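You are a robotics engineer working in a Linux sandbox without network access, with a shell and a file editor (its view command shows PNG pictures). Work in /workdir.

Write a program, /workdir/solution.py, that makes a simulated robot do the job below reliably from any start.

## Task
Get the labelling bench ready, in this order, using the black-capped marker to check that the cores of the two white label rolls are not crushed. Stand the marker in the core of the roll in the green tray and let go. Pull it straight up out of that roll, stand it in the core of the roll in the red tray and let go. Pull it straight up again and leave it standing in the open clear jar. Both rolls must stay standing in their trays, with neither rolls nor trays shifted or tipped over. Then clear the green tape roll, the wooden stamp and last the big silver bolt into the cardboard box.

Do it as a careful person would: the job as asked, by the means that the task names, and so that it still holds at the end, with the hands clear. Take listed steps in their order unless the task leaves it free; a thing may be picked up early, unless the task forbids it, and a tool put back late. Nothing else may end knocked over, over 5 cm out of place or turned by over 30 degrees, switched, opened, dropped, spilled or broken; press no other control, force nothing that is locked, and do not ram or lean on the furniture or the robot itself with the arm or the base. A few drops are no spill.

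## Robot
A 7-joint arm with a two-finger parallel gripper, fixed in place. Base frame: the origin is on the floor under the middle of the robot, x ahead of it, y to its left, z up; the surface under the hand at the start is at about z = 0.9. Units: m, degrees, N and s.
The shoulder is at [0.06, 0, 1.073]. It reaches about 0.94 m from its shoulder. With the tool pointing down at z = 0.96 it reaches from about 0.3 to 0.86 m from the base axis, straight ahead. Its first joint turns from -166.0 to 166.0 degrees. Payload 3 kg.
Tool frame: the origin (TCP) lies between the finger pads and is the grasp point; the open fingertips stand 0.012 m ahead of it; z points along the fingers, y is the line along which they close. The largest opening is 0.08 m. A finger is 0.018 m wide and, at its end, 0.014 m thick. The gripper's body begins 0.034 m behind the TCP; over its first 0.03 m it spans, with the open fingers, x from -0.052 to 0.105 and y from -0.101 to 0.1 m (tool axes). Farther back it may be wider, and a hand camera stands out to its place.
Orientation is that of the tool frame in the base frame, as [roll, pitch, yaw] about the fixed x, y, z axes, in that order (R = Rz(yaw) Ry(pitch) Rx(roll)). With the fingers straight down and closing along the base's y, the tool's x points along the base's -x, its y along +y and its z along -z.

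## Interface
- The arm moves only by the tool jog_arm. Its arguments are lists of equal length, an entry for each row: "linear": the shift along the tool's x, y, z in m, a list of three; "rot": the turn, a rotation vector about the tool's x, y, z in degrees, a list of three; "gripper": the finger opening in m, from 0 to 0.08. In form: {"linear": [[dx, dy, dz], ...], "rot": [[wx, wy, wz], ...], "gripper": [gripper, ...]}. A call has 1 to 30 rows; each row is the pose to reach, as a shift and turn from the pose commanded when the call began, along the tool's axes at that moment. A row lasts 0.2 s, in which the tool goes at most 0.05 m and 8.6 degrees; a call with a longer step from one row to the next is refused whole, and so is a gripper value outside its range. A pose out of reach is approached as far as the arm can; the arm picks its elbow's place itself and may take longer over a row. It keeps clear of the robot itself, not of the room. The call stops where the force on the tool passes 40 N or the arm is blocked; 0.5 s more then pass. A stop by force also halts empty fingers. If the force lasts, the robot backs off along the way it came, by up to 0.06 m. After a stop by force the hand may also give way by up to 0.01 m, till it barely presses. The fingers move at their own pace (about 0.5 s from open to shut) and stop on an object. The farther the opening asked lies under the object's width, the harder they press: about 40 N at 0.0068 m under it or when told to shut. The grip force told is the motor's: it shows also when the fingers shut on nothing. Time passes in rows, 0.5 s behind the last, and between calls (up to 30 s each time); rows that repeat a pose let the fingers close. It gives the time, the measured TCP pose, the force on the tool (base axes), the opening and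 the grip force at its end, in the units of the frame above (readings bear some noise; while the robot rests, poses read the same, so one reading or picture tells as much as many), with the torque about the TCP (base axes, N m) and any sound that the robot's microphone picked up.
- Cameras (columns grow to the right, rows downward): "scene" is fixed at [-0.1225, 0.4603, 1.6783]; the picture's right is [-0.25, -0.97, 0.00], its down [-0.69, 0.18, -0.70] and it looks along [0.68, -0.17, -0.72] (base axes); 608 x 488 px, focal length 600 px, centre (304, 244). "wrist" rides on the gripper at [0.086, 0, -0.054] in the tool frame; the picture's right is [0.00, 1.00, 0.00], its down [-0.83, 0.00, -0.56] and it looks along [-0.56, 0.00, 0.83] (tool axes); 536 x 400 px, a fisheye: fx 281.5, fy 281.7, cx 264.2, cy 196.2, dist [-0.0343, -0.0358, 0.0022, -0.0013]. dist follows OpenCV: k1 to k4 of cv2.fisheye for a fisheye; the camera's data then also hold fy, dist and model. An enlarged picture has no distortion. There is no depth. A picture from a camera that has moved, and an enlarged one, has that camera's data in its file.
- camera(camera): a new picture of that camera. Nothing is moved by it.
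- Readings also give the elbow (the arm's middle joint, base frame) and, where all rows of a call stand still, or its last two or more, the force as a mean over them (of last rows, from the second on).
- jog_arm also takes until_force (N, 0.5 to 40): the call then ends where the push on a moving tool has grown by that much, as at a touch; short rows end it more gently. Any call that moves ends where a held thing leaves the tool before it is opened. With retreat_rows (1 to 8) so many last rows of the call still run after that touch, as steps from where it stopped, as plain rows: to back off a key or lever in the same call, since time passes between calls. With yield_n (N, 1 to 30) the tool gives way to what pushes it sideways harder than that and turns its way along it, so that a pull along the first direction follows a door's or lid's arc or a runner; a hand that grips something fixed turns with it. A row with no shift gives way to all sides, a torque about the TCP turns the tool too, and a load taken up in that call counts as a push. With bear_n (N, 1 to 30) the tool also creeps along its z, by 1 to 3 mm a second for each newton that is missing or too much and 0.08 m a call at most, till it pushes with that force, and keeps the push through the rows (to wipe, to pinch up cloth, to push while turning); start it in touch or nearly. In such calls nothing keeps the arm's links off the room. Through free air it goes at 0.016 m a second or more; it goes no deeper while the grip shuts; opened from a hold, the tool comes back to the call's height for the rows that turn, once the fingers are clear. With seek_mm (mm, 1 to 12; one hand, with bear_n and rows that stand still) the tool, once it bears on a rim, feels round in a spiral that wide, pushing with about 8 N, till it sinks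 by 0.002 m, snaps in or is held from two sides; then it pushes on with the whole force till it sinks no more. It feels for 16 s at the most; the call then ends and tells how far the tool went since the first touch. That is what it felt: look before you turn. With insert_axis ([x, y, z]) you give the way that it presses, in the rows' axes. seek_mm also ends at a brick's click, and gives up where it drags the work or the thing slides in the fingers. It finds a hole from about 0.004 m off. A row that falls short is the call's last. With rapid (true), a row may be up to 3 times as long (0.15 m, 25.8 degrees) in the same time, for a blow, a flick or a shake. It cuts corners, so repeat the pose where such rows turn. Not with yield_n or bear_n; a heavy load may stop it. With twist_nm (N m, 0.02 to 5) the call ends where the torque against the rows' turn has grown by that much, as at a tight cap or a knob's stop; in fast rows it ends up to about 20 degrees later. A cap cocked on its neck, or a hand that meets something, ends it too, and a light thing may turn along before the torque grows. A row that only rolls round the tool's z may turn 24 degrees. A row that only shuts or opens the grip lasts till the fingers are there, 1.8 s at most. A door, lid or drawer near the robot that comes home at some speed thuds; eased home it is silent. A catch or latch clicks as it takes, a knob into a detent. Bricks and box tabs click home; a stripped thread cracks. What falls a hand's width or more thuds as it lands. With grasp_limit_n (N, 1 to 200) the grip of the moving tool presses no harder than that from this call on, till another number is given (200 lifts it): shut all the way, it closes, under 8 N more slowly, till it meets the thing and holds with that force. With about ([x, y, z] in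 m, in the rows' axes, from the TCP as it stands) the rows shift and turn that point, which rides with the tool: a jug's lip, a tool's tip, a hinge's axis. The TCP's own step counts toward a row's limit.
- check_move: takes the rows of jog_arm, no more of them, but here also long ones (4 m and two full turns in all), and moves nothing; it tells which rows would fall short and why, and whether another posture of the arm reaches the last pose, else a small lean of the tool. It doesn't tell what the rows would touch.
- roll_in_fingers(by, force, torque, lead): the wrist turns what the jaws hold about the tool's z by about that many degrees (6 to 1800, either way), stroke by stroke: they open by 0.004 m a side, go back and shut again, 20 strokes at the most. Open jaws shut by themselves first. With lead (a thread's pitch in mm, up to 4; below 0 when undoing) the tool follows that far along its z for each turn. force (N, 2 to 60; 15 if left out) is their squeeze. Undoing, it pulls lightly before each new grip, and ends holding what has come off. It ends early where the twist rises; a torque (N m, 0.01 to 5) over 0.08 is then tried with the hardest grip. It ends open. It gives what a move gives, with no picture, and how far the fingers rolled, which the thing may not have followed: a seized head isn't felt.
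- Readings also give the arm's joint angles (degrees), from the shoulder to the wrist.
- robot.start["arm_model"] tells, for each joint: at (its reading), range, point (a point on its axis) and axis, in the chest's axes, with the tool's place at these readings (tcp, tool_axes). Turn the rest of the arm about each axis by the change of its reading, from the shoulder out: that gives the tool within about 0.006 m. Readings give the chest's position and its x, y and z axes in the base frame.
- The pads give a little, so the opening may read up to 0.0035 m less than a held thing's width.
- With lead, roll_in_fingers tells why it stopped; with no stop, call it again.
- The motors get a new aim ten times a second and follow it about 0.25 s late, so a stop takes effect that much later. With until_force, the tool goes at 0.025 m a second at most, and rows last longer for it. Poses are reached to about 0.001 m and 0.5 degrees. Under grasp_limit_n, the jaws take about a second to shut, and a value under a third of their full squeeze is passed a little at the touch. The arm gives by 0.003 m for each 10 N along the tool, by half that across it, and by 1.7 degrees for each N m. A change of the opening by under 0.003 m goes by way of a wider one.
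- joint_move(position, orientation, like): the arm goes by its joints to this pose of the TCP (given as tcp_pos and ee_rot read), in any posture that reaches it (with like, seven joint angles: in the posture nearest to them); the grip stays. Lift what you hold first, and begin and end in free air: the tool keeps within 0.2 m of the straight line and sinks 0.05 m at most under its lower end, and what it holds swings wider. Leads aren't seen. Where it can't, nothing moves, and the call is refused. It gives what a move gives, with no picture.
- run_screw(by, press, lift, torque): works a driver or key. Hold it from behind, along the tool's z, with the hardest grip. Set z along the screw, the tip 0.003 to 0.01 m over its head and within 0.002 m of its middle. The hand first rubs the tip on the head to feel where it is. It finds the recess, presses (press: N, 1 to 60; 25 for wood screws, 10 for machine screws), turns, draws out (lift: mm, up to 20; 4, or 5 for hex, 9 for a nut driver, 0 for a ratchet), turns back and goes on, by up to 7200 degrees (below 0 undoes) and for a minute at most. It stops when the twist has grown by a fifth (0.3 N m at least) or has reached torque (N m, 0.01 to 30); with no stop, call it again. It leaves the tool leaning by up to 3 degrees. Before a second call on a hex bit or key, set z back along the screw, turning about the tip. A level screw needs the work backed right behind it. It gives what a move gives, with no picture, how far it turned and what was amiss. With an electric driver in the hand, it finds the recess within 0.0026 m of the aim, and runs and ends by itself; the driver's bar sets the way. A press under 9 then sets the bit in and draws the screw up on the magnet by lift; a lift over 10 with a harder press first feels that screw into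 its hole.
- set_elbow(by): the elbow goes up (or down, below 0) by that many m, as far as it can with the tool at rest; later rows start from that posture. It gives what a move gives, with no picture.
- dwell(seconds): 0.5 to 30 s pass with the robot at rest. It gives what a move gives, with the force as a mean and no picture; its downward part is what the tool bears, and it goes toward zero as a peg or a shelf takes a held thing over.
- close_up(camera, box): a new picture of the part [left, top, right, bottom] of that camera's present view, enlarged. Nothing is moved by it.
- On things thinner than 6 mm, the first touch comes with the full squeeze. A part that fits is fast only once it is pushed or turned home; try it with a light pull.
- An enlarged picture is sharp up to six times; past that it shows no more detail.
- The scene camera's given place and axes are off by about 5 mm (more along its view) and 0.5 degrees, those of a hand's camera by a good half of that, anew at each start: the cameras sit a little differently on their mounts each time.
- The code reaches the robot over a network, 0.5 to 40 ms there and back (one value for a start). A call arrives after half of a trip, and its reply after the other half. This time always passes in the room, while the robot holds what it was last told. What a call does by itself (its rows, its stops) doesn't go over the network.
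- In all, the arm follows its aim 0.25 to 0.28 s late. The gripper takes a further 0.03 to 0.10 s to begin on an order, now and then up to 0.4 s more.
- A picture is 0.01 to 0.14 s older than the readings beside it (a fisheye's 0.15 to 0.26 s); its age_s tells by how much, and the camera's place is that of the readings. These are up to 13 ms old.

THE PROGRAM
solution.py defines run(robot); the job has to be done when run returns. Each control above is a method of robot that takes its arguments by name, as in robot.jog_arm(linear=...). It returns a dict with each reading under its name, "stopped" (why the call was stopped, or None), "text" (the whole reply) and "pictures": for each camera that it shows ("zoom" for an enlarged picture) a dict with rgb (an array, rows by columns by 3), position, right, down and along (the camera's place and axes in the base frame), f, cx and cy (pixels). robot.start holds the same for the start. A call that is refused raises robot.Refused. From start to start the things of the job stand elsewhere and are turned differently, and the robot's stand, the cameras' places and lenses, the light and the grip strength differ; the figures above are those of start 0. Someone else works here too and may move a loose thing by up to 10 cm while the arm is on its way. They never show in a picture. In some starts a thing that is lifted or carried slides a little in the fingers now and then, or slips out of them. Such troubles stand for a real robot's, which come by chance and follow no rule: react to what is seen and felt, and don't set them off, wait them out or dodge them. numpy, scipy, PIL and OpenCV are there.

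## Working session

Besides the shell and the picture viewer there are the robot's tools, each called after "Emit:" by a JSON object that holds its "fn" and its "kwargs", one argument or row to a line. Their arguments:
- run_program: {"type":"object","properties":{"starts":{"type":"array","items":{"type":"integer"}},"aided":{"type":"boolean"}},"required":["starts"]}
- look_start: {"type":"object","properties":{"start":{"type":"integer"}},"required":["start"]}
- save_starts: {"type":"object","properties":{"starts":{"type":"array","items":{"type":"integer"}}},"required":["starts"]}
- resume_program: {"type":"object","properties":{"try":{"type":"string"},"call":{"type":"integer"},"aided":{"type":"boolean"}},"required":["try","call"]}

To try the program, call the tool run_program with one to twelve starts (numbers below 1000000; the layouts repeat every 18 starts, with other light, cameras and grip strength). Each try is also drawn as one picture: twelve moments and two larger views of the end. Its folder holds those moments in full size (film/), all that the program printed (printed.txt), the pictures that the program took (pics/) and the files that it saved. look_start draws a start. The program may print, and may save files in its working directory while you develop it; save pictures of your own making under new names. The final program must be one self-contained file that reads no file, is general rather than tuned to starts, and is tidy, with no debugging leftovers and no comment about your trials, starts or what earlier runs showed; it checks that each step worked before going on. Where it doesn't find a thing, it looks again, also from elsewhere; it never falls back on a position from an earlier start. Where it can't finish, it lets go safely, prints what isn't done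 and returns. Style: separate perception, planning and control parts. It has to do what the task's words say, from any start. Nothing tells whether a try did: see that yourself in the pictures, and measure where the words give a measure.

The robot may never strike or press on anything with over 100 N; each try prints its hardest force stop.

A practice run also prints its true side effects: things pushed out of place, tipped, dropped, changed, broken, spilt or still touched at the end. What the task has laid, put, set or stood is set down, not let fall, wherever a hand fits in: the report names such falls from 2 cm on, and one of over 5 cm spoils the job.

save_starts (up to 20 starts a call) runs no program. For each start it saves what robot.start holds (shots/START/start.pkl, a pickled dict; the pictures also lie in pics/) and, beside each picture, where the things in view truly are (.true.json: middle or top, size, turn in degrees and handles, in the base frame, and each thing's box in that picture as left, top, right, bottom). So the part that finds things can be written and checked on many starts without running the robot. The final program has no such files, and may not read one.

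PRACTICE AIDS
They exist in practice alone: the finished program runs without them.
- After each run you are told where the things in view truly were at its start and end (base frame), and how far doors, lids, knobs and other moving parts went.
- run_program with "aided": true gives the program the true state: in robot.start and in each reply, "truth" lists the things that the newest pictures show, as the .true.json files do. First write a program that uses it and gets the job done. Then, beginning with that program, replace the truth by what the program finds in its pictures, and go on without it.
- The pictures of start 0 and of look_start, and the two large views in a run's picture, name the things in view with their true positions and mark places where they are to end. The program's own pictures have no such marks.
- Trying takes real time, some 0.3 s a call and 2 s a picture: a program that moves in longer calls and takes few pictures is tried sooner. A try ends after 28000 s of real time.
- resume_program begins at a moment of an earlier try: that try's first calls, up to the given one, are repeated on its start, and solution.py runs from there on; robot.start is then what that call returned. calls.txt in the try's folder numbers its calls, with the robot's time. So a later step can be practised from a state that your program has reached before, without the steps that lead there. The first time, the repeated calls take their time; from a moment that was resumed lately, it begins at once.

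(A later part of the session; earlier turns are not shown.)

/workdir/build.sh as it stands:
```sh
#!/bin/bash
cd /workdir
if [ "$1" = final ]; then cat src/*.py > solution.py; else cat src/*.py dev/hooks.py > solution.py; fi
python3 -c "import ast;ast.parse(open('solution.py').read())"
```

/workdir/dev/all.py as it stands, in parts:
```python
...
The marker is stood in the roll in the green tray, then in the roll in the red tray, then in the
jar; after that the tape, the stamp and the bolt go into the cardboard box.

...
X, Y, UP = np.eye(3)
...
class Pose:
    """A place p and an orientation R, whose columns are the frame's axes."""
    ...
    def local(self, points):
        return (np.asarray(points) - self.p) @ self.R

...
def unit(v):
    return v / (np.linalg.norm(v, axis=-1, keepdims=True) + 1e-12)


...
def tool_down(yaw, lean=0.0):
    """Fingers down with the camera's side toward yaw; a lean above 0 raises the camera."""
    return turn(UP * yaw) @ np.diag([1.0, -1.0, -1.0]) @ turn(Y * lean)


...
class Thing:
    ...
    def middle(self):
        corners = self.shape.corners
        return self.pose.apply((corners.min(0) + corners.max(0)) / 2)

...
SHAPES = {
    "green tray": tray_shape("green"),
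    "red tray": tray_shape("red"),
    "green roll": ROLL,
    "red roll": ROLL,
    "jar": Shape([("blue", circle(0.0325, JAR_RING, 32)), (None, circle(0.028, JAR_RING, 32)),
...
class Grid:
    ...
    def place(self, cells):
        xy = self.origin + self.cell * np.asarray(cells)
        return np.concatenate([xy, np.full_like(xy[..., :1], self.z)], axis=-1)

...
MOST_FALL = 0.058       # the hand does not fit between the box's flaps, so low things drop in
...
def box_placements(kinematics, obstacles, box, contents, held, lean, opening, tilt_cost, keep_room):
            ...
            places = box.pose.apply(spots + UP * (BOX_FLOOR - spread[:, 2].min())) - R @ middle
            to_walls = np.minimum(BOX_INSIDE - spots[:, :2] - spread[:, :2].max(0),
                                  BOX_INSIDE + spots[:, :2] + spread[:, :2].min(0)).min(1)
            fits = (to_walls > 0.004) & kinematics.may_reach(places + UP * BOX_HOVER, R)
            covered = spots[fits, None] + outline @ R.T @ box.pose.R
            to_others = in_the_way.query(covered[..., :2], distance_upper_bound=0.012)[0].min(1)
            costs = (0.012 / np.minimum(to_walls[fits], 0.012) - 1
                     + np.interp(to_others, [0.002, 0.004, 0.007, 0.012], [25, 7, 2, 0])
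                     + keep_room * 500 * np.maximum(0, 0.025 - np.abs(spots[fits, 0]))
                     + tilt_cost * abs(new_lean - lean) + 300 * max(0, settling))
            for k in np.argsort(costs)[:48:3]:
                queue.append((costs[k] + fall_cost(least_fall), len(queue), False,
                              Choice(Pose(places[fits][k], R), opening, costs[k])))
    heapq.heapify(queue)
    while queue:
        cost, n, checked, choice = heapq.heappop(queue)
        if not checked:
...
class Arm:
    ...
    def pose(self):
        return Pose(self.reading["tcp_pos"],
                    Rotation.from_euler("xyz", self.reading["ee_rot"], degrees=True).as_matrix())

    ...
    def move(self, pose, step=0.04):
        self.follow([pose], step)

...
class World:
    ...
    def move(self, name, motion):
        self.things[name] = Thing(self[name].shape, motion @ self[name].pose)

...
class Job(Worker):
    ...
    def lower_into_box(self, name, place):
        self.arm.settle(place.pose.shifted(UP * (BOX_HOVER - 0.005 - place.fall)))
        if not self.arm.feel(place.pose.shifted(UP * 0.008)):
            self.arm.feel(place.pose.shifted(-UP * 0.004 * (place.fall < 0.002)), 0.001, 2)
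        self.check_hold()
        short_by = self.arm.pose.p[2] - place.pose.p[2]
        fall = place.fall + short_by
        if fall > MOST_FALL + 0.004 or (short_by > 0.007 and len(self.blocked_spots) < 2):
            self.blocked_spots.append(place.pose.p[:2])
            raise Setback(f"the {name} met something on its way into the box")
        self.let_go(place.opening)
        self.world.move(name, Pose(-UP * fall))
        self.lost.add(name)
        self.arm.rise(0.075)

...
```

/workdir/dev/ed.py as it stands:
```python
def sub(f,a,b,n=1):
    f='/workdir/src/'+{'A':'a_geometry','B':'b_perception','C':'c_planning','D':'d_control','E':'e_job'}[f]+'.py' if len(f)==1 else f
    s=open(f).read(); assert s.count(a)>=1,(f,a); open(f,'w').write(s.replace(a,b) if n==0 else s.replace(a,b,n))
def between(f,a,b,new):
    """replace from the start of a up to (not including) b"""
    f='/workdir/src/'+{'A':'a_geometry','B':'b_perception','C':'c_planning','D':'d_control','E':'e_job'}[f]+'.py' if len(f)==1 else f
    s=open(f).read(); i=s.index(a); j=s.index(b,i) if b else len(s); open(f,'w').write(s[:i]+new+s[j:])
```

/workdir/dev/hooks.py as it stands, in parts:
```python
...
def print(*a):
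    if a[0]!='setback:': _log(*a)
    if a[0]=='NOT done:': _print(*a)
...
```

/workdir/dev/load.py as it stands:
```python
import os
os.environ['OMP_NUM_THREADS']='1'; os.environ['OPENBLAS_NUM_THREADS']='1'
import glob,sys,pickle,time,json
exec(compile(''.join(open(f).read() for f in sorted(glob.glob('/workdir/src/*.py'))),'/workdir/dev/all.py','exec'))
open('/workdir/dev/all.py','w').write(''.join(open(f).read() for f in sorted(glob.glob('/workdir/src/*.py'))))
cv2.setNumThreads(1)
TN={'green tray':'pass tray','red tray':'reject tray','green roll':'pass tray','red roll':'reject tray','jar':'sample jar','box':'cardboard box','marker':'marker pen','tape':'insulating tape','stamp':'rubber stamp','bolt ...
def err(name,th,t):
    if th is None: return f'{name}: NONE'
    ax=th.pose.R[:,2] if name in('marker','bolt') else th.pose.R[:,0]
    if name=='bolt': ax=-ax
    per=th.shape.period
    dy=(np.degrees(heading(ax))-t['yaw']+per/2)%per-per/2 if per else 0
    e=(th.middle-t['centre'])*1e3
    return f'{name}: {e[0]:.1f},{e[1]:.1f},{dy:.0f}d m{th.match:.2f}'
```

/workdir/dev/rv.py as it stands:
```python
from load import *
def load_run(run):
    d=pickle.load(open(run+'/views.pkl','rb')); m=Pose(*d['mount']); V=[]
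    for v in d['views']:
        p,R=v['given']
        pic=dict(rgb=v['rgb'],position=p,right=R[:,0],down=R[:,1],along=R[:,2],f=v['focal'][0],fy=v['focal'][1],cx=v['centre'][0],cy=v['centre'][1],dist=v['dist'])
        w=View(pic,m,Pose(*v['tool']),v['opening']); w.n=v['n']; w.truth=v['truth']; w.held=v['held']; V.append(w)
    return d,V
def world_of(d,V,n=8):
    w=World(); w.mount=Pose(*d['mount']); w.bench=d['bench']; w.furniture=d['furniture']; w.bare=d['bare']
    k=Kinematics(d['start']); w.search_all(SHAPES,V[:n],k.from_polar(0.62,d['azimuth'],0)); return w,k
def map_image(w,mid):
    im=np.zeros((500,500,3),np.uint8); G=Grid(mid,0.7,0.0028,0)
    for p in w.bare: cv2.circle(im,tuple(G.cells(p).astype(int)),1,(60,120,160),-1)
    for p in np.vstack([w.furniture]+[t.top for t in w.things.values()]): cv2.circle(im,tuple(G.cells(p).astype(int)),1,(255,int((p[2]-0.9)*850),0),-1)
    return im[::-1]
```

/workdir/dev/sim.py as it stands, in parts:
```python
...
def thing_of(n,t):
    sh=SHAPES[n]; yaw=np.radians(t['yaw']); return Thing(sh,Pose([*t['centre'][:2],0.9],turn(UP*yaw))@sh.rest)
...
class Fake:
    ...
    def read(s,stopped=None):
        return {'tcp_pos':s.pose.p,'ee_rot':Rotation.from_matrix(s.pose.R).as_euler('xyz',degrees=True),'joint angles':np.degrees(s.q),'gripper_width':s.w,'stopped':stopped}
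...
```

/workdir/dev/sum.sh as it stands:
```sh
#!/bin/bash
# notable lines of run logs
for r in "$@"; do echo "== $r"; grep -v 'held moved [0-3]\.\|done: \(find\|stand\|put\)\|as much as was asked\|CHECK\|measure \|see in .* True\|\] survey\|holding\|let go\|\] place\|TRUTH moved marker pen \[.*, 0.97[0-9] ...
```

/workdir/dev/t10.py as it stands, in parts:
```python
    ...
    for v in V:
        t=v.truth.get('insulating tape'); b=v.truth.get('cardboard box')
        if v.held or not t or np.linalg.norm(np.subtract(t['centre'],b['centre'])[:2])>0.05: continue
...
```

```bash
cd /workdir/dev; cat > t11.py <<'E'
from rv import *
import re
from sim import thing_of
np.set_printoptions(suppress=True,precision=0)
for run in sorted(glob.glob('/workdir/runs/01[127]_*')):
    try: d,V=load_run(run)
    except Exception: continue
    m=re.findall(r'\[(\d+) \d+s\] let go tape p\[([^\]]*)\] yaw(-?\d+) lean(-?\d+)',open(run+'/log.txt').read())
    if not m: continue
    n,p,yaw,lean=m[-1]; n=int(n); tool=Pose([float(x) for x in p.split()],tool_down(np.radians(int(yaw)),np.radians(int(lean))))
    hv=[v for v in V if v.held and v.held[0]=='tape' and v.n<n][-1]
    held=Thing(SHAPES['tape'],tool@Pose(*hv.held[1:]))
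    av=[v for v in V if v.n>n]
    if not av: continue
    t=av[0].truth['insulating tape']; b=thing_of('box',av[0].truth['cardboard box']); b0=hv.truth['cardboard box']
    side=unit((tool.p-held.middle)*[1,1,0]); sh=(t['centre']-held.middle)*[1,1,0]
    print(run[-11:],'lean',lean,'fall %.0f'%((held.middle[2]-t['centre'][2])*1e3),'plan',b.pose.local(held.middle)[:2]*1e3,'true',b.pose.local(t['centre'])[:2]*1e3,'toward fingers %.0f, cam %.0f'%(sh@side*1e3,sh@unit(tool.R[:,0]*[1,1,0])*1e3),'grip',b.pose.local(tool.p)[:2]*1e3,'box moved %.0f'%(1e3*np.linalg.norm(np.subtract(b0['centre'],av[0].truth['cardboard box']['centre']))))
E
python3 t11.py
```

```text
011_start20 lean -19 fall 47 plan [19.  2.] true [19.  5.] toward fingers 0, cam -3 grip [-3. -1.] box moved 0
011_start21 lean -10 fall 43 plan [24.  2.] true [21.  5.] toward fingers 0, cam -4 grip [  5. -12.] box moved 0
011_start24 lean -10 fall 43 plan [-23.  -6.] true [-22.  -6.] toward fingers 1, cam 0 grip [-5.  9.] box moved 0
011_start25 lean -10 fall 40 plan [20.  3.] true [19.  3.] toward fingers 1, cam 1 grip [-2. -5.] box moved 0
011_start29 lean 0 fall 38 plan [-20.  -2.] true [-19.  -1.] toward fingers 1, cam 1 grip [ 3. -1.] box moved 0
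011_start30 lean 0 fall 40 plan [-27.   0.] true [-27.  -1.] toward fingers -0, cam 2 grip [-5.  3.] box moved 0
012_start22 lean -0 fall 38 plan [-20.  -1.] true [-21.  -0.] toward fingers -0, cam 0 grip [ -2. -15.] box moved 0
012_start36 lean 0 fall 39 plan [27. -1.] true [26. -2.] toward fingers 0, cam -1 grip [ 3. -3.] box moved 0
012_start37 lean -0 fall 38 plan [26. -1.] true [27. -1.] toward fingers -1, cam -1 grip [  7. -13.] box moved 0
012_start41 lean -0 fall 39 plan [27. -1.] true [25. -2.] toward fingers 2, cam -0 grip [  7. -15.] box moved 0
012_start44 lean 0 fall 37 plan [19.  0.] true [19.  0.] toward fingers -0, cam 0 grip [-3.  7.] box moved 0
012_start45 lean -10 fall 40 plan [20.  1.] true [19.  2.] toward fingers 0, cam -2 grip [-3. -3.] box moved 0
012_start49 lean -0 fall 40 plan [21. -2.] true [24. -2.] toward fingers -3, cam -1 grip [-2. -6.] box moved 0
012_start50 lean -10 fall 41 plan [-18.  -0.] true [-18.   1.] toward fingers 1, cam 1 grip [ 0. 14.] box moved 0
012_start51 lean 0 fall 38 plan [-20.   1.] true [-20.  -0.] toward fingers 1, cam 1 grip [ 2. -6.] box moved 0
012_start52 lean -0 fall 40 plan [-21.  -2.] true [-21.  -1.] toward fingers -0, cam 1 grip [ -1. -13.] box moved 0
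012_start53 lean -0 fall 39 plan [25. -1.] true [25. -1.] toward fingers 0, cam -0 grip [ 3. -1.] box moved 0
017_start36 lean -0 fall 39 plan [27. -0.] true [27. -1.] toward fingers 0, cam -0 grip [ 4. -1.] box moved 0
017_start46 lean -0 fall 39 plan [-21.   2.] true [-22.   3.] toward fingers -0, cam -1 grip [-0. 11.] box moved 0
017_start50 lean -10 fall 42 plan [-20.  -0.] true [-20.   0.] toward fingers 0, cam 0 grip [1. 8.] box moved 0
017_start56 lean -19 fall 46 plan [20.  2.] true [18.  4.] toward fingers 2, cam -2 grip [-2. -7.] box moved 0
017_start57 lean -10 fall 40 plan [10.  5.] true [9. 4.] toward fingers 0, cam -2 grip [ 24. -12.] box moved 0
017_start58 lean -0 fall 39 plan [-24.  -7.] true [-24.  -8.] toward fingers -1, cam -1 grip [-6.  7.] box moved 0
017_start60 lean 0 fall 39 plan [-12.   8.] true [-12.   7.] toward fingers 1, cam 1 grip [-32.  -6.] box moved 0
017_start61 lean -10 fall 41 plan [-19.   1.] true [-18.  -0.] toward fingers 0, cam -1 grip [ 2. 10.] box moved 0
017_start65 lean 0 fall 39 plan [21.  2.] true [20.  0.] toward fingers 2, cam -1 grip [-1. -5.] box moved 0
017_start66 lean -0 fall 39 plan [20. -2.] true [10. -5.] toward fingers 11, cam -1 grip [-2. -7.] box moved 6
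```

```bash
cd /workdir/dev; cat > /tmp/e.py <<'E'
import sys; sys.path.insert(0,'/workdir/dev')
from ed import *
sub('C','keep_room * 500 * np.maximum(0, 0.025 - np.abs(spots[fits, 0]))','keep_room * np.interp(np.abs(spots[fits, 0]), [0, 0.02, 0.025], [20, 0.75, 0])')
sub('E','''        fall = place.fall + short_by
        if fall > MOST_FALL + 0.004 or (short_by > 0.007 and len(self.blocked_spots) < 2):''','''        if (place.fall + short_by > MOST_FALL + 0.004
                or (short_by > 0.007 and len(self.blocked_spots) < 2)):''')
sub('E','self.world.move(name, Pose(-UP * fall))','self.world.move(name, Pose(-UP * place.fall))')
E
python3 /tmp/e.py; cd ..; ./build.sh
```

```text
(no output)
```

Emit:
{"fn": "run_program", "kwargs": {
  "starts": [57,50,65,74,75,78,79,81,86,60],
  "aided": true
}}

```text
start 57: the program ran to its end; ended at 450 s after 258 calls; force stops 0; side effects: none; picture: runs/019_start57/film.png
truly, at the start (base frame, m): marker pen middle [0.429, 0.192, 0.909], turned 132.0 degrees; pass tray middle [0.516, 0.403, 0.914], turned -135.0 degrees; table stand middle [-0.64, -1.679, 0.37], turned -135.0 degrees; reject tray middle [0.417, 0.502, 0.914], turned -135.0 degrees; sample jar middle [0.308, 0.332, 0.941], turned 95.0 degrees; insulating tape middle [0.661, 0.128, 0.909], turned -164.0 degrees; cardboard box middle [0.844, 0.225, 0.944], turned -145.0 degrees; rubber stamp middle [0.694, 0.532, 0.939], turned -166.0 degrees; bolt middle [0.561, 0.227, 0.909], turned 32.0 degrees; label roll middle [0.516, 0.403, 0.933], turned -135.0 degrees; label roll middle [0.417, 0.502, 0.933], turned -135.0 degrees
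truly, at the end (base frame, m): marker pen middle [0.308, 0.331, 0.971], turned 57.0 degrees; pass tray middle [0.516, 0.403, 0.914], turned -135.0 degrees; table stand middle [-0.64, -1.679, 0.37], turned -135.0 degrees; reject tray middle [0.417, 0.502, 0.914], turned -135.0 degrees; sample jar middle [0.308, 0.332, 0.941], turned 95.0 degrees; insulating tape middle [0.821, 0.216, 0.913], turned -14.0 degrees; cardboard box middle [0.844, 0.225, 0.944], turned -145.0 degrees; rubber stamp middle [0.77, 0.627, 0.916], turned -28.0 degrees; bolt middle [0.561, 0.227, 0.909], turned 32.0 degrees; label roll middle [0.516, 0.403, 0.933], turned -135.0 degrees; label roll middle [0.417, 0.502, 0.933], turned -135.0 degrees; top left fixings cabinet drawer middle [0.842, 0.516, 1.132], slid to 0.0 (shut 0.0, open 0.125); middle left fixings cabinet drawer middle [0.842, 0.516, 1.035], slid to 0.0 (shut 0.0, open 0.125); wing nut middle [0.843, 0.517, 1.018], turned -45.0 degrees; top middle fixings cabinet drawer middle [0.933, 0.424, 1.132], slid to 0.0 (shut 0.0, open 0.125); jar lid middle [0.551, 0.55, 0.907], turned 49.0 degrees
truly, parts that move: print button slides from 0 (shut) to 2 (open) mm: -0 at the start, -0 to -0 on the way, -0 at the end; printer lid turns from 0 (shut) to 105 (open) degrees: -0 at the start, -0 to -0 on the way, -0 at the end; top middle fixings cabinet drawer slides from 0 (shut) to 125 (open) mm: 0 at the start, 0 to 0 on the way, 0 at the end; top left fixings cabinet drawer slides from 0 (shut) to 125 (open) mm: 0 at the start, 0 to 0 on the way, 0 at the end; top right fixings cabinet drawer slides from 0 (shut) to 125 (open) mm: 0 at the start, 0 to 0 on the way, 0 at the end; middle middle fixings cabinet drawer slides from 0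 (shut) to 125 (open) mm: 0 at the start, 0 to 0 on the way, 0 at the end; middle left fixings cabinet drawer slides from 0 (shut) to 125 (open) mm: 0 at the start, 0 to 0 on the way, 0 at the end; bottom left fixings cabinet drawer slides from 0 (shut) to 125 (open) mm: 0 at the start, 0 to 0 on the way, 0 at the end
NOT done: put the stamp in the box
NOT done: put the bolt in the box

start 50: the program ran to its end; ended at 508 s after 310 calls; force stops 0; side effects: none; picture: runs/019_start50/film.png
truly, at the start (base frame, m): marker pen middle [0.409, 0.313, 0.909], turned -76.0 degrees; pass tray middle [0.552, 0.438, 0.914], turned -135.0 degrees; table stand middle [-0.605, -1.644, 0.37], turned -135.0 degrees; reject tray middle [0.453, 0.537, 0.914], turned -135.0 degrees; sample jar middle [0.366, 0.574, 0.941], turned -135.0 degrees; insulating tape middle [0.581, 0.313, 0.909], turned -66.0 degrees; cardboard box middle [0.86, 0.167, 0.944], turned 70.0 degrees; rubber stamp middle [0.713, 0.313, 0.939], turned -42.0 degrees; bolt middle [0.666, 0.163, 0.909], turned -128.0 degrees; label roll middle [0.552, 0.438, 0.933], turned -135.0 degrees; label roll middle [0.453, 0.537, 0.933], turned -135.0 degrees
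truly, at the end (base frame, m): marker pen middle [0.367, 0.574, 0.971], turned 42.0 degrees; pass tray middle [0.552, 0.438, 0.914], turned -135.0 degrees; table stand middle [-0.605, -1.644, 0.37], turned -135.0 degrees; reject tray middle [0.453, 0.537, 0.914], turned -135.0 degrees; sample jar middle [0.366, 0.574, 0.941], turned -135.0 degrees; insulating tape middle [0.859, 0.15, 0.913], turned -120.0 degrees; cardboard box middle [0.86, 0.167, 0.944], turned 70.0 degrees; rubber stamp middle [0.867, 0.207, 0.943], turned -26.0 degrees; bolt middle [0.848, 0.141, 0.931], turned 149.0 degrees; label roll middle [0.552, 0.438, 0.933], turned -135.0 degrees; label roll middle [0.453, 0.537, 0.933], turned -135.0 degrees; cable tie middle [0.771, 0.06, 0.902], turned -39.0 degrees; cable tie middle [0.756, 0.045, 0.902], turned -42.0 degrees; cable tie middle [0.741, 0.03, 0.902], turned -45.0 degrees; top right fixings cabinet drawer middle [1.06, 0.368, 1.132], slid to 0.0 (shut 0.0, open 0.125); top middle fixings cabinet drawer middle [0.969, 0.46, 1.132], slid to 0.0 (shut 0.0, open 0.125)
truly, parts that move: print button slides from 0 (shut) to 2 (open) mm: -0 at the start, -0 to -0 on the way, -0 at the end; top middle fixings cabinet drawer slides from 0 (shut) to 125 (open) mm: 0 at the start, 0 to 0 on the way, 0 at the end; top left fixings cabinet drawer slides from 0 (shut) to 125 (open) mm: 0 at the start, 0 to 0 on the way, 0 at the end; printer lid turns from 0 (shut) to 105 (open) degrees: -0 at the start, -0 to -0 on the way, -0 at the end; middle left fixings cabinet drawer slides from 0 (shut) to 125 (open) mm: 0 at the start, 0 to 0 on the way, 0 at the end; bottom left fixings cabinet drawer slides from 0 (shut) to 125 (open) mm: 0 at the start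, 0 to 0 on the way, 0 at the end; middle middle fixings cabinet drawer slides from 0 (shut) to 125 (open) mm: 0 at the start, 0 to 0 on the way, 0 at the end; middle right fixings cabinet drawer slides from 0 (shut) to 125 (open) mm: 0 at the start, 0 to 0 on the way, 0 at the end

start 65: the program ran to its end; ended at 450 s after 269 calls; force stops 0; side effects: none; picture: runs/019_start65/film.png
truly, at the start (base frame, m): marker pen middle [0.448, 0.145, 0.909], turned -47.0 degrees; pass tray middle [0.552, 0.368, 0.914], turned -135.0 degrees; table stand middle [-0.605, -1.715, 0.37], turned -135.0 degrees; reject tray middle [0.453, 0.467, 0.914], turned -135.0 degrees; sample jar middle [0.325, 0.329, 0.941], turned 105.0 degrees; insulating tape middle [0.732, 0.361, 0.909], turned 149.0 degrees; cardboard box middle [0.814, 0.088, 0.944], turned 59.0 degrees; rubber stamp middle [0.832, 0.298, 0.939], turned 115.0 degrees; bolt middle [0.712, 0.255, 0.909], turned 109.0 degrees; label roll middle [0.552, 0.368, 0.933], turned -135.0 degrees; label roll middle [0.453, 0.467, 0.933], turned -135.0 degrees; print button middle [0.37, 0.613, 0.976], slid to -0.0 (shut 0.0, open 0.002)
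truly, at the end (base frame, m): marker pen middle [0.325, 0.328, 0.971], turned 52.0 degrees; pass tray middle [0.552, 0.368, 0.914], turned -135.0 degrees; table stand middle [-0.605, -1.715, 0.37], turned -135.0 degrees; reject tray middle [0.453, 0.467, 0.914], turned -135.0 degrees; sample jar middle [0.325, 0.329, 0.941], turned 105.0 degrees; insulating tape middle [0.802, 0.072, 0.913], turned -16.0 degrees; cardboard box middle [0.814, 0.088, 0.944], turned 59.0 degrees; rubber stamp middle [0.832, 0.115, 0.943], turned 146.0 degrees; bolt middle [0.805, 0.065, 0.932], turned -1.0 degrees; label roll middle [0.552, 0.368, 0.933], turned -135.0 degrees; label roll middle [0.453, 0.467, 0.933], turned -135.0 degrees; cable tie middle [0.771, -0.011, 0.902], turned -39.0 degrees; cable tie middle [0.756, -0.026, 0.902], turned -42.0 degrees; cable tie middle [0.741, -0.041, 0.902], turned -45.0 degrees; top middle fixings cabinet drawer middle [0.969, 0.389, 1.132], slid to 0.0 (shut 0.0, open 0.125); middle middle fixings cabinet drawer middle [0.969, 0.389, 1.035], slid to 0.0 (shut 0.0, open 0.125)
truly, parts that move: print button slides from 0 (shut) to 2 (open) mm: -0 at the start, -0 to -0 on the way, -0 at the end; printer lid turns from 0 (shut) to 105 (open) degrees: -0 at the start, -0 to -0 on the way, -0 at the end; top middle fixings cabinet drawer slides from 0 (shut) to 125 (open) mm: 0 at the start, 0 to 0 on the way, 0 at the end; top left fixings cabinet drawer slides from 0 (shut) to 125 (open) mm: 0 at the start, 0 to 0 on the way, 0 at the end; middle left fixings cabinet drawer slides from 0 (shut) to 125 (open) mm: 0 at the start, 0 to 0 on the way, 0 at the end; bottom left fixings cabinet drawer slides from 0 (shut) to 125 (open) mm: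 0 at the start, 0 to 0 on the way, 0 at the end; right workbench drawer slides from 0 (shut) to 415 (open) mm: 0 at the start, 0 to 0 on the way, 0 at the end; middle middle fixings cabinet drawer slides from 0 (shut) to 125 (open) mm: 0 at the start, 0 to 0 on the way, 0 at the end

start 74: the program ran to its end; ended at 551 s after 306 calls; force stops 0; side effects: none; picture: runs/019_start74/film.png
truly, at the start (base frame, m): marker pen middle [0.453, 0.412, 0.909], turned 137.0 degrees; pass tray middle [0.552, 0.438, 0.914], turned -135.0 degrees; table stand middle [-0.605, -1.644, 0.37], turned -135.0 degrees; reject tray middle [0.453, 0.537, 0.914], turned -135.0 degrees; sample jar middle [0.366, 0.574, 0.941], turned -135.0 degrees; insulating tape middle [0.547, 0.171, 0.909], turned -142.0 degrees; cardboard box middle [0.88, 0.18, 0.944], turned -92.0 degrees; rubber stamp middle [0.644, 0.245, 0.939], turned -95.0 degrees; bolt middle [0.711, 0.164, 0.909], turned -44.0 degrees; label roll middle [0.552, 0.438, 0.933], turned -135.0 degrees; label roll middle [0.453, 0.537, 0.933], turned -135.0 degrees
truly, at the end (base frame, m): marker pen middle [0.368, 0.575, 0.971], turned 102.0 degrees; pass tray middle [0.552, 0.438, 0.914], turned -135.0 degrees; table stand middle [-0.605, -1.644, 0.37], turned -135.0 degrees; reject tray middle [0.453, 0.537, 0.914], turned -135.0 degrees; sample jar middle [0.367, 0.574, 0.941], turned -135.0 degrees; insulating tape middle [0.883, 0.199, 0.913], turned 22.0 degrees; cardboard box middle [0.88, 0.18, 0.944], turned -92.0 degrees; rubber stamp middle [0.885, 0.145, 0.943], turned -6.0 degrees; bolt middle [0.881, 0.2, 0.932], turned -168.0 degrees; label roll middle [0.552, 0.438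, 0.933], turned -135.0 degrees; label roll middle [0.453, 0.537, 0.933], turned -135.0 degrees; cable tie middle [0.771, 0.06, 0.902], turned -39.0 degrees; cable tie middle [0.756, 0.045, 0.902], turned -42.0 degrees; top right fixings cabinet drawer middle [1.06, 0.368, 1.132], slid to 0.0 (shut 0.0, open 0.125); middle right fixings cabinet drawer middle [1.06, 0.368, 1.035], slid to 0.0 (shut 0.0, open 0.125); top middle fixings cabinet drawer middle [0.969, 0.46, 1.132], slid to 0.0 (shut 0.0, open 0.125)
truly, parts that move: print button slides from 0 (shut) to 2 (open) mm: -0 at the start, -0 to -0 on the way, -0 at the end; top middle fixings cabinet drawer slides from 0 (shut) to 125 (open) mm: 0 at the start, 0 to 0 on the way, 0 at the end; top left fixings cabinet drawer slides from 0 (shut) to 125 (open) mm: 0 at the start, 0 to 0 on the way, 0 at the end; printer lid turns from 0 (shut) to 105 (open) degrees: -0 at the start, -0 to -0 on the way, -0 at the end; middle left fixings cabinet drawer slides from 0 (shut) to 125 (open) mm: 0 at the start, 0 to 0 on the way, 0 at the end; bottom left fixings cabinet drawer slides from 0 (shut) to 125 (open) mm: 0 at the start, 0 to 0 on the way, 0 at the end; middle middle fixings cabinet drawer slides from 0 (shut) to 125 (open) mm: 0 at the start, 0 to 0 on the way, 0 at the end; middle right fixings cabinet drawer slides from 0 (shut) to 125 (open) mm: 0 at the start, 0 to 0 on the way, 0 at the end

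start 75: the program ran to its end; ended at 516 s after 282 calls; force stops 0; side effects: none; picture: runs/019_start75/film.png
truly, at the start (base frame, m): marker pen middle [0.429, 0.192, 0.909], turned 132.0 degrees; pass tray middle [0.516, 0.403, 0.914], turned -135.0 degrees; table stand middle [-0.64, -1.679, 0.37], turned -135.0 degrees; reject tray middle [0.417, 0.502, 0.914], turned -135.0 degrees; sample jar middle [0.308, 0.332, 0.941], turned 95.0 degrees; insulating tape middle [0.661, 0.128, 0.909], turned -164.0 degrees; cardboard box middle [0.844, 0.225, 0.944], turned -145.0 degrees; rubber stamp middle [0.694, 0.532, 0.939], turned -166.0 degrees; bolt middle [0.561, 0.227, 0.909], turned 32.0 degrees; label roll middle [0.516, 0.403, 0.933], turned -135.0 degrees; label roll middle [0.417, 0.502, 0.933], turned -135.0 degrees; cable tie middle [0.706, -0.006, 0.902], turned -45.0 degrees; cable tie middle [0.721, 0.009, 0.902], turned -42.0 degrees
truly, at the end (base frame, m): marker pen middle [0.308, 0.331, 0.971], turned 63.0 degrees; pass tray middle [0.516, 0.403, 0.914], turned -135.0 degrees; table stand middle [-0.64, -1.679, 0.37], turned -135.0 degrees; reject tray middle [0.417, 0.502, 0.914], turned -135.0 degrees; sample jar middle [0.308, 0.332, 0.941], turned 95.0 degrees; insulating tape middle [0.82, 0.216, 0.913], turned -14.0 degrees; cardboard box middle [0.844, 0.225, 0.944], turned -145.0 degrees; rubber stamp middle [0.868, 0.238, 0.943], turned 130.0 degrees; bolt middle [0.82, 0.211, 0.932], turned -46.0 degrees; label roll middle [0.516, 0.403, 0.933], turned -135.0 degrees; label roll middle [0.417, 0.502, 0.933], turned -135.0 degrees; top middle fixings cabinet drawer middle [0.933, 0.424, 1.132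], slid to 0.0 (shut 0.0, open 0.125); middle middle fixings cabinet drawer middle [0.933, 0.424, 1.035], slid to 0.0 (shut 0.0, open 0.125); small bolt middle [0.933, 0.426, 1.012], turned -32.0 degrees; top right fixings cabinet drawer middle [1.025, 0.333, 1.132], slid to 0.0 (shut 0.0, open 0.125); middle right fixings cabinet drawer middle [1.025, 0.333, 1.035], slid to 0.0 (shut 0.0, open 0.125)
truly, parts that move: print button slides from 0 (shut) to 2 (open) mm: -0 at the start, -0 to -0 on the way, -0 at the end; printer lid turns from 0 (shut) to 105 (open) degrees: -0 at the start, -0 to -0 on the way, -0 at the end; top left fixings cabinet drawer slides from 0 (shut) to 125 (open) mm: 0 at the start, 0 to 0 on the way, 0 at the end; top middle fixings cabinet drawer slides from 0 (shut) to 125 (open) mm: 0 at the start, 0 to 0 on the way, 0 at the end; middle left fixings cabinet drawer slides from 0 (shut) to 125 (open) mm: 0 at the start, 0 to 0 on the way, 0 at the end; middle middle fixings cabinet drawer slides from 0 (shut) to 125 (open) mm: 0 at the start, 0 to 0 on the way, 0 at the end; top right fixings cabinet drawer slides from 0 (shut) to 125 (open) mm: 0 at the start, 0 to 0 on the way, 0 at the end; bottom left fixings cabinet drawer slides from 0 (shut) to 125 (open) mm: 0 at the start, 0 to 0 on the way, 0 at the end

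start 78: the program ran to its end; ended at 521 s after 291 calls; force stops 0; side effects: none; picture: runs/019_start78/film.png
truly, at the start (base frame, m): marker pen middle [0.407, 0.223, 0.909], turned -60.0 degrees; pass tray middle [0.552, 0.368, 0.914], turned -135.0 degrees; table stand middle [-0.605, -1.715, 0.37], turned -135.0 degrees; reject tray middle [0.453, 0.467, 0.914], turned -135.0 degrees; sample jar middle [0.366, 0.503, 0.941], turned -135.0 degrees; insulating tape middle [0.444, 0.305, 0.909], turned 14.0 degrees; cardboard box middle [0.853, 0.151, 0.944], turned 20.0 degrees; rubber stamp middle [0.785, 0.338, 0.939], turned 172.0 degrees; bolt middle [0.681, 0.214, 0.909], turned -112.0 degrees; label roll middle [0.552, 0.368, 0.933], turned -135.0 degrees; label roll middle [0.453, 0.467, 0.933], turned -135.0 degrees
truly, at the end (base frame, m): marker pen middle [0.367, 0.504, 0.971], turned 150.0 degrees; pass tray middle [0.552, 0.368, 0.914], turned -135.0 degrees; table stand middle [-0.605, -1.715, 0.37], turned -135.0 degrees; reject tray middle [0.453, 0.467, 0.914], turned -135.0 degrees; sample jar middle [0.367, 0.503, 0.941], turned -135.0 degrees; insulating tape middle [0.83, 0.143, 0.913], turned -46.0 degrees; cardboard box middle [0.853, 0.151, 0.944], turned 20.0 degrees; rubber stamp middle [0.883, 0.161, 0.943], turned 109.0 degrees; bolt middle [0.827, 0.13, 0.927], turned -113.0 degrees; label roll middle [0.552, 0.368, 0.933], turned -135.0 degrees; label roll middle [0.453, 0.467, 0.933], turned -135.0 degrees; top middle fixings cabinet drawer middle [0.969, 0.389, 1.132], slid to 0.0 (shut 0.0, open 0.125); middle middle fixings cabinet drawer middle [0.969, 0.389, 1.035], slid to 0.0 (shut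 0.0, open 0.125); top right fixings cabinet drawer middle [1.06, 0.297, 1.132], slid to 0.0 (shut 0.0, open 0.125); small bolt middle [0.968, 0.391, 1.012], turned -32.0 degrees; cable tie middle [0.771, -0.011, 0.902], turned -39.0 degrees
truly, parts that move: printer lid turns from 0 (shut) to 105 (open) degrees: -0 at the start, -0 to -0 on the way, -0 at the end; print button slides from 0 (shut) to 2 (open) mm: -0 at the start, -0 to -0 on the way, -0 at the end; top middle fixings cabinet drawer slides from 0 (shut) to 125 (open) mm: 0 at the start, 0 to 0 on the way, 0 at the end; top left fixings cabinet drawer slides from 0 (shut) to 125 (open) mm: 0 at the start, 0 to 0 on the way, 0 at the end; top right fixings cabinet drawer slides from 0 (shut) to 125 (open) mm: 0 at the start, 0 to 0 on the way, 0 at the end; middle middle fixings cabinet drawer slides from 0 (shut) to 125 (open) mm: 0 at the start, 0 to 0 on the way, 0 at the end; middle left fixings cabinet drawer slides from 0 (shut) to 125 (open) mm: 0 at the start, 0 to 0 on the way, 0 at the end; bottom left fixings cabinet drawer slides from 0 (shut) to 125 (open) mm: 0 at the start, 0 to 0 on the way, 0 at the end

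start 79: the program ran to its end; ended at 520 s after 321 calls; force stops 0; side effects: none; picture: runs/019_start79/film.png
truly, at the start (base frame, m): marker pen middle [0.439, 0.363, 0.909], turned -146.0 degrees; pass tray middle [0.551, 0.439, 0.914], turned -135.0 degrees; table stand middle [-0.604, -1.644, 0.37], turned -135.0 degrees; reject tray middle [0.452, 0.537, 0.914], turned -135.0 degrees; sample jar middle [0.249, 0.477, 0.941], turned 154.0 degrees; insulating tape middle [0.816, 0.416, 0.909], turned -69.0 degrees; cardboard box middle [0.855, 0.122, 0.944], turned 29.0 degrees; rubber stamp middle [0.648, 0.147, 0.939], turned 120.0 degrees; bolt middle [0.428, 0.248, 0.909], turned 21.0 degrees; label roll middle [0.551, 0.439, 0.933], turned -135.0 degrees; label roll middle [0.452, 0.537, 0.933], turned -135.0 degrees
truly, at the end (base frame, m): marker pen middle [0.25, 0.475, 0.971], turned 74.0 degrees; pass tray middle [0.551, 0.439, 0.914], turned -135.0 degrees; table stand middle [-0.604, -1.644, 0.37], turned -135.0 degrees; reject tray middle [0.452, 0.537, 0.914], turned -135.0 degrees; sample jar middle [0.249, 0.477, 0.941], turned 154.0 degrees; insulating tape middle [0.836, 0.115, 0.913], turned -135.0 degrees; cardboard box middle [0.855, 0.122, 0.944], turned 29.0 degrees; rubber stamp middle [0.887, 0.143, 0.943], turned -63.0 degrees; bolt middle [0.83, 0.093, 0.926], turned 81.0 degrees; label roll middle [0.551, 0.438, 0.933], turned -135.0 degrees; label roll middle [0.452, 0.537, 0.933], turned -135.0 degrees; cable tie middle [0.771, 0.06, 0.902], turned -39.0 degrees; cable tie middle [0.756, 0.045, 0.902], turned -42.0 degrees; cable tie middle [0.741, 0.03, 0.902], turned -45.0 degrees; middle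 right fixings cabinet drawer middle [1.06, 0.368, 1.035], slid to 0.0 (shut 0.0, open 0.125); small nut middle [1.061, 0.369, 1.011], turned -135.0 degrees
truly, parts that move: print button slides from 0 (shut) to 2 (open) mm: -0 at the start, -0 to -0 on the way, -0 at the end; top middle fixings cabinet drawer slides from 0 (shut) to 125 (open) mm: 0 at the start, 0 to 0 on the way, 0 at the end; top left fixings cabinet drawer slides from 0 (shut) to 125 (open) mm: 0 at the start, 0 to 0 on the way, 0 at the end; printer lid turns from 0 (shut) to 105 (open) degrees: -0 at the start, -0 to -0 on the way, -0 at the end; middle left fixings cabinet drawer slides from 0 (shut) to 125 (open) mm: 0 at the start, 0 to 0 on the way, 0 at the end; bottom left fixings cabinet drawer slides from 0 (shut) to 125 (open) mm: 0 at the start, 0 to 0 on the way, 0 at the end; middle middle fixings cabinet drawer slides from 0 (shut) to 125 (open) mm: 0 at the start, 0 to 0 on the way, 0 at the end; middle right fixings cabinet drawer slides from 0 (shut) to 125 (open) mm: 0 at the start, 0 to 0 on the way, 0 at the end

start 81: the program ran to its end; ended at 479 s after 287 calls; force stops 0; side effects: none; picture: runs/019_start81/film.png
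truly, at the start (base frame, m): marker pen middle [0.516, 0.222, 0.909], turned -90.0 degrees; pass tray middle [0.516, 0.403, 0.914], turned -135.0 degrees; table stand middle [-0.64, -1.679, 0.37], turned -135.0 degrees; reject tray middle [0.417, 0.502, 0.914], turned -135.0 degrees; sample jar middle [0.352, 0.356, 0.941], turned -152.0 degrees; insulating tape middle [0.677, 0.407, 0.909], turned -163.0 degrees; cardboard box middle [0.861, 0.15, 0.944], turned -97.0 degrees; rubber stamp middle [0.692, 0.223, 0.939], turned -121.0 degrees; bolt middle [0.441, 0.156, 0.909], turned -59.0 degrees; label roll middle [0.516, 0.403, 0.933], turned -135.0 degrees; label roll middle [0.417, 0.502, 0.933], turned -135.0 degrees; print button middle [0.334, 0.649, 0.976], slid to -0.0 (shut 0.0, open 0.002)
truly, at the end (base frame, m): marker pen middle [0.353, 0.355, 0.971], turned 45.0 degrees; pass tray middle [0.516, 0.403, 0.914], turned -135.0 degrees; table stand middle [-0.64, -1.679, 0.37], turned -135.0 degrees; reject tray middle [0.417, 0.502, 0.914], turned -135.0 degrees; sample jar middle [0.352, 0.356, 0.941], turned -152.0 degrees; insulating tape middle [0.862, 0.128, 0.913], turned 161.0 degrees; cardboard box middle [0.861, 0.15, 0.944], turned -97.0 degrees; rubber stamp middle [0.875, 0.181, 0.943], turned 12.0 degrees; bolt middle [0.865, 0.131, 0.932], turned 44.0 degrees; label roll middle [0.516, 0.403, 0.933], turned -135.0 degrees; label roll middle [0.417, 0.502, 0.933], turned -135.0 degrees; top right fixings cabinet drawer middle [1.025, 0.333, 1.132], slid to 0.0 (shut 0.0, open 0.125); middle right fixings cabinet drawer middle [1.025, 0.333, 1.035], slid to 0.0 (shut 0.0, open 0.125); top middle fixings cabinet drawer middle [0.933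, 0.424, 1.132], slid to 0.0 (shut 0.0, open 0.125); cable tie middle [0.735, 0.024, 0.902], turned -39.0 degrees; small nut middle [1.026, 0.334, 1.011], turned -135.0 degrees
truly, parts that move: print button slides from 0 (shut) to 2 (open) mm: -0 at the start, -0 to -0 on the way, -0 at the end; printer lid turns from 0 (shut) to 105 (open) degrees: -0 at the start, -0 to -0 on the way, -0 at the end; top middle fixings cabinet drawer slides from 0 (shut) to 125 (open) mm: 0 at the start, 0 to 0 on the way, 0 at the end; top left fixings cabinet drawer slides from 0 (shut) to 125 (open) mm: 0 at the start, 0 to 0 on the way, 0 at the end; top right fixings cabinet drawer slides from 0 (shut) to 125 (open) mm: 0 at the start, 0 to 0 on the way, 0 at the end; middle middle fixings cabinet drawer slides from 0 (shut) to 125 (open) mm: 0 at the start, 0 to 0 on the way, 0 at the end; middle left fixings cabinet drawer slides from 0 (shut) to 125 (open) mm: 0 at the start, 0 to 0 on the way, 0 at the end; bottom left fixings cabinet drawer slides from 0 (shut) to 125 (open) mm: 0 at the start, 0 to 0 on the way, 0 at the end

start 86: the program ran to its end; ended at 472 s after 277 calls; force stops 0; side effects: none; picture: runs/019_start86/film.png
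truly, at the start (base frame, m): marker pen middle [0.409, 0.313, 0.909], turned -76.0 degrees; pass tray middle [0.552, 0.438, 0.914], turned -135.0 degrees; table stand middle [-0.605, -1.644, 0.37], turned -135.0 degrees; reject tray middle [0.453, 0.537, 0.914], turned -135.0 degrees; sample jar middle [0.366, 0.574, 0.941], turned -135.0 degrees; insulating tape middle [0.581, 0.313, 0.909], turned -66.0 degrees; cardboard box middle [0.86, 0.167, 0.944], turned 70.0 degrees; rubber stamp middle [0.713, 0.313, 0.939], turned -42.0 degrees; bolt middle [0.666, 0.163, 0.909], turned -128.0 degrees; label roll middle [0.552, 0.438, 0.933], turned -135.0 degrees; label roll middle [0.453, 0.537, 0.933], turned -135.0 degrees; cable tie middle [0.741, 0.03, 0.902], turned -45.0 degrees; cable tie middle [0.756, 0.045, 0.902], turned -42.0 degrees; cable tie middle [0.771, 0.06, 0.902], turned -39.0 degrees
truly, at the end (base frame, m): marker pen middle [0.367, 0.574, 0.971], turned 103.0 degrees; pass tray middle [0.552, 0.438, 0.914], turned -135.0 degrees; table stand middle [-0.605, -1.644, 0.37], turned -135.0 degrees; reject tray middle [0.453, 0.537, 0.914], turned -135.0 degrees; sample jar middle [0.366, 0.574, 0.941], turned -135.0 degrees; insulating tape middle [0.854, 0.149, 0.913], turned -111.0 degrees; cardboard box middle [0.86, 0.167, 0.944], turned 70.0 degrees; rubber stamp middle [0.871, 0.199, 0.943], turned -27.0 degrees; bolt middle [0.852, 0.149, 0.932], turned 164.0 degrees; label roll middle [0.552, 0.438, 0.933], turned -135.0 degrees; label roll middle [0.453, 0.537, 0.933], turned -135.0 degrees; cable tie middle [0.771, 0.06, 0.902], turned -39.0 degrees; cable tie middle [0.756, 0.045, 0.902], turned -42.0 degrees; cable tie middle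 [0.741, 0.03, 0.902], turned -45.0 degrees; top right fixings cabinet drawer middle [1.06, 0.368, 1.132], slid to 0.0 (shut 0.0, open 0.125); middle right fixings cabinet drawer middle [1.06, 0.368, 1.035], slid to 0.0 (shut 0.0, open 0.125)
truly, parts that move: print button slides from 0 (shut) to 2 (open) mm: -0 at the start, -0 to -0 on the way, -0 at the end; top middle fixings cabinet drawer slides from 0 (shut) to 125 (open) mm: 0 at the start, 0 to 0 on the way, 0 at the end; top left fixings cabinet drawer slides from 0 (shut) to 125 (open) mm: 0 at the start, 0 to 0 on the way, 0 at the end; printer lid turns from 0 (shut) to 105 (open) degrees: -0 at the start, -0 to -0 on the way, -0 at the end; middle left fixings cabinet drawer slides from 0 (shut) to 125 (open) mm: 0 at the start, 0 to 0 on the way, 0 at the end; bottom left fixings cabinet drawer slides from 0 (shut) to 125 (open) mm: 0 at the start, 0 to 0 on the way, 0 at the end; middle middle fixings cabinet drawer slides from 0 (shut) to 125 (open) mm: 0 at the start, 0 to 0 on the way, 0 at the end; middle right fixings cabinet drawer slides from 0 (shut) to 125 (open) mm: 0 at the start, 0 to 0 on the way, 0 at the end

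start 60: the program ran to its end; ended at 477 s after 292 calls; force stops 0; side effects: none; picture: runs/019_start60/film.png
truly, at the start (base frame, m): marker pen middle [0.407, 0.223, 0.909], turned -60.0 degrees; pass tray middle [0.552, 0.368, 0.914], turned -135.0 degrees; table stand middle [-0.605, -1.715, 0.37], turned -135.0 degrees; reject tray middle [0.453, 0.467, 0.914], turned -135.0 degrees; sample jar middle [0.366, 0.503, 0.941], turned -135.0 degrees; insulating tape middle [0.444, 0.305, 0.909], turned 14.0 degrees; cardboard box middle [0.853, 0.151, 0.944], turned 20.0 degrees; rubber stamp middle [0.785, 0.338, 0.939], turned 172.0 degrees; bolt middle [0.681, 0.214, 0.909], turned -112.0 degrees; label roll middle [0.552, 0.368, 0.933], turned -135.0 degrees; label roll middle [0.453, 0.467, 0.933], turned -135.0 degrees; print button middle [0.37, 0.613, 0.976], slid to -0.0 (shut 0.0, open 0.002); jar lid middle [0.587, 0.515, 0.907], turned 49.0 degrees; printer lid middle [0.404, 0.691, 0.98], turned to -0.0 degrees (shut 0.0, open 105.0); label printer middle [0.371, 0.657, 0.937], turned -45.0 degrees
truly, at the end (base frame, m): marker pen middle [0.367, 0.503, 0.971], turned 103.0 degrees; pass tray middle [0.552, 0.368, 0.914], turned -135.0 degrees; table stand middle [-0.605, -1.715, 0.37], turned -135.0 degrees; reject tray middle [0.453, 0.467, 0.914], turned -135.0 degrees; insulating tape middle [0.831, 0.137, 0.913], turned -59.0 degrees; cardboard box middle [0.853, 0.151, 0.944], turned 20.0 degrees; rubber stamp middle [0.886, 0.166, 0.943], turned 113.0 degrees; bolt middle [0.82, 0.135, 0.931], turned -120.0 degrees; label roll middle [0.552, 0.368, 0.933], turned -135.0 degrees; label roll middle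 [0.452, 0.466, 0.933], turned -135.0 degrees; top middle fixings cabinet drawer middle [0.969, 0.389, 1.132], slid to 0.0 (shut 0.0, open 0.125); middle middle fixings cabinet drawer middle [0.969, 0.389, 1.035], slid to 0.0 (shut 0.0, open 0.125); top right fixings cabinet drawer middle [1.06, 0.297, 1.132], slid to 0.0 (shut 0.0, open 0.125); small bolt middle [0.968, 0.391, 1.012], turned -32.0 degrees; cable tie middle [0.771, -0.011, 0.902], turned -39.0 degrees; middle right fixings cabinet drawer middle [1.06, 0.297, 1.035], slid to 0.0 (shut 0.0, open 0.125)
truly, parts that move: print button slides from 0 (shut) to 2 (open) mm: -0 at the start, -0 to -0 on the way, -0 at the end; printer lid turns from 0 (shut) to 105 (open) degrees: -0 at the start, -0 to -0 on the way, -0 at the end; top middle fixings cabinet drawer slides from 0 (shut) to 125 (open) mm: 0 at the start, 0 to 0 on the way, 0 at the end; top left fixings cabinet drawer slides from 0 (shut) to 125 (open) mm: 0 at the start, 0 to 0 on the way, 0 at the end; top right fixings cabinet drawer slides from 0 (shut) to 125 (open) mm: 0 at the start, 0 to 0 on the way, 0 at the end; middle middle fixings cabinet drawer slides from 0 (shut) to 125 (open) mm: 0 at the start, 0 to 0 on the way, 0 at the end; middle left fixings cabinet drawer slides from 0 (shut) to 125 (open) mm: 0 at the start, 0 to 0 on the way, 0 at the end; bottom left fixings cabinet drawer slides from 0 (shut) to 125 (open) mm: 0 at the start, 0 to 0 on the way, 0 at the end
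```

```bash
cd /workdir; W=170 dev/sum.sh runs/019_* | grep -v "changed [0-9]\{4\}\|TRUTH moved insulating tape .*0.91[03]*\] \|^real\|elbow\|arrived True"; grep -c CHECK runs/019_*/log.txt | tr '\n' ' '; tail -32 runs/019_start57/log.txt | cut -c1-170
```

```text
== runs/019_start50
[44 126s] TRUTH moved marker pen [0.409, 0.313, 0.909] [0.414, 0.39, 0.909] -75.0 0
[47 129s] SETBACK the marker is no longer under the fingers
[54 143s] TRACKED 79mm marker:1.7,1.5,1.4 m0.88
[260 435s] TRUTH moved rubber stamp [0.867, 0.207, 0.974] [0.867, 0.207, 0.943] -26.0 0
== runs/019_start57
[63 151s] held moved 6.4 [74.   1.8 64. ] [-0.811  0.    -0.584] marker:-1.6,1.0,1.0 m0.95 91
[242 427s] STOP jog_arm stopped in row 13: the held thing left the tool; the commanded pose is now  [0.68, 0.4573, 1.1716] [0.1, -0.8, -1.0]
[242 427s] SOUND heard: thud
[242 427s] SETBACK a move fell short (stopped in row 13: the held thing left the tool; the commanded pose is now the measured one)
[251 436s] NEARBY True stamp:-0.1,1.0,0.8 m0.67 [0.46 0.89 0.03] 89
[252 442s] SETBACK there is no free way to a viewpoint
[253 444s] SETBACK there is no free way to a viewpoint
[254 445s] SETBACK there is no free way to a viewpoint
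[255 446s] SETBACK there is no free way to a viewpoint
[256 448s] SETBACK there is no free way to a viewpoint
[257 449s] SETBACK there is no free way to a viewpoint
[258 450s] NOT done: put the stamp in the box
[258 450s] NOT done: put the bolt in the box
== runs/019_start60
[242 399s] TRUTH moved rubber stamp [0.881, 0.169, 0.96] [0.886, 0.166, 0.943] 113.0 0
== runs/019_start65
== runs/019_start74
[83 177s] TRUTH moved marker pen [0.44, 0.383, 0.909] [0.44, 0.381, 0.909] 167.0 0
== runs/019_start75
== runs/019_start78
[269 490s] TRUTH moved bolt [0.681, 0.214, 0.909] [0.681, 0.216, 0.909] -140.0 2
== runs/019_start79
[271 454s] STOP jog_arm stopped in row 24: the held thing left the tool; the commanded pose is now  [0.7397, 0.1735, 1.0213] [0.8, -0.2, 0.4]
[271 454s] SOUND heard: thud
[271 454s] SETBACK a move fell short (stopped in row 24: the held thing left the tool; the commanded pose is now the measured one)
[281 472s] NEARBY True bolt:0.8,-0.5,2.3 m0.72 [0.94 0.33 0.  ] 172
[313 510s] TRUTH moved bolt [0.831, 0.107, 0.95] [0.83, 0.093, 0.926] 81.0 132
== runs/019_start81
[55 140s] held moved 5.3 [81.   0.1 81.1] [-0.756  0.01  -0.654] marker:1.2,0.7,1.7 m0.93 2
[285 476s] changed 711
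== runs/019_start86
[234 403s] TRUTH moved rubber stamp [0.871, 0.198, 0.972] [0.871, 0.199, 0.943] -27.0 0
runs/019_start50/log.txt:0 runs/019_start57/log.txt:0 runs/019_start60/log.txt:0 runs/019_start65/log.txt:0 runs/019_start74/log.txt:0 runs/019_start75/log.txt:0 runs/019_start78/log.txt:0 runs/019_start79/log.txt:0 runs/019_start81/log.txt:0 runs/019_start86/log.txt:0 [171 277s] see in jar True marker:-1.4,1.5,0.9 m0.77 lean 0.4 90
[171 277s] done: stand the marker in the jar
[177 287s] measure box:0.3,0.3,1.4 m0.95
[183 299s] measure tape:0.4,0.8,1.9 m0.78
[188 316s] measure tape:-0.3,0.0,1.9 m0.79
[198 325s] TRUTH moved insulating tape [0.661, 0.128, 0.909] [0.661, 0.126, 0.91] -164.0 0
[199 328s] holding tape p[0.6619 0.1041 0.9196] yaw0 lean-10 q[  15   26   -6  104    4   60 -174] w0.0147
[206 349s] measure box:0.1,0.0,1.4 m0.92
[206 349s] place tape 0.0403 13.4
[212 358s] let go tape p[0.8315 0.2364 0.9617] yaw150 lean-10 q[ 33  56 -28  54  17  66  42] w0.0146 [0.4, 0.0, 0.0] low z 0.9434
[213 358s] TRUTH moved insulating tape [0.821, 0.217, 0.952] [0.821, 0.216, 0.913] -14.0 0
[221 381s] measure box:0.9,0.1,1.4 m0.95
[221 381s] changed 4797
[221 381s] arrived True tape:0.0,-0.2,0.9 m0.71
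[221 381s] done: put the tape in the box
[227 391s] measure stamp:-1.8,-0.2,1.2 m0.88
[232 412s] measure stamp:-2.5,1.6,1.2 m0.84
[239 422s] holding stamp p[0.6914 0.5334 0.9588] yaw143 lean-24 q[ 62  56 -30  62   3  50  82] w0.0292
[242 427s] STOP jog_arm stopped in row 13: the held thing left the tool; the commanded pose is now  [0.68, 0.4573, 1.1716] [0.1, -0.8, -1.0]
[242 427s] SOUND heard: thud
[242 427s] SETBACK a move fell short (stopped in row 13: the held thing left the tool; the commanded pose is now the measured one)
[242 427s] let go stamp p[0.68   0.4573 1.1716] yaw159 lean-14 q[ 54  39 -27  54   8  77  54] w0.0001 [0.1, -0.8, -1.0] low z 1.1084
[251 436s] NEARBY True stamp:-0.1,1.0,0.8 m0.67 [0.46 0.89 0.03] 89
[252 442s] SETBACK there is no free way to a viewpoint
[253 444s] SETBACK there is no free way to a viewpoint
[254 445s] SETBACK there is no free way to a viewpoint
[255 446s] SETBACK there is no free way to a viewpoint
[256 448s] SETBACK there is no free way to a viewpoint
[257 449s] SETBACK there is no free way to a viewpoint
[258 450s] NOT done: put the stamp in the box
[258 450s] NOT done: put the bolt in the box
real 666s cpu 121s
```

```bash
cd /workdir/dev; cat show.py | head -30; python3 show.py '019_start57:232,247,251'
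```

```text
import sys
from rv import *
from PIL import Image
ims=[]
for a in sys.argv[1:]:
    run,ns=a.split(':'); d,V=load_run(glob.glob(f'/workdir/runs/{run}')[0])
    for n in map(int,ns.split(',')):
        v=min(V,key=lambda v:abs(v.n-n)); im=v.rgb.copy(); cv2.putText(im,f'{run[-2:]}:{v.n}',(5,20),0,0.6,(255,255,0),2); ims.append(im)
while len(ims)%2 and len(ims)>1: ims.append(ims[0]*0)
Image.fromarray(np.vstack([np.hstack(ims[i:i+2]) for i in range(0,len(ims),2)])).save('/tmp/a.png')
```

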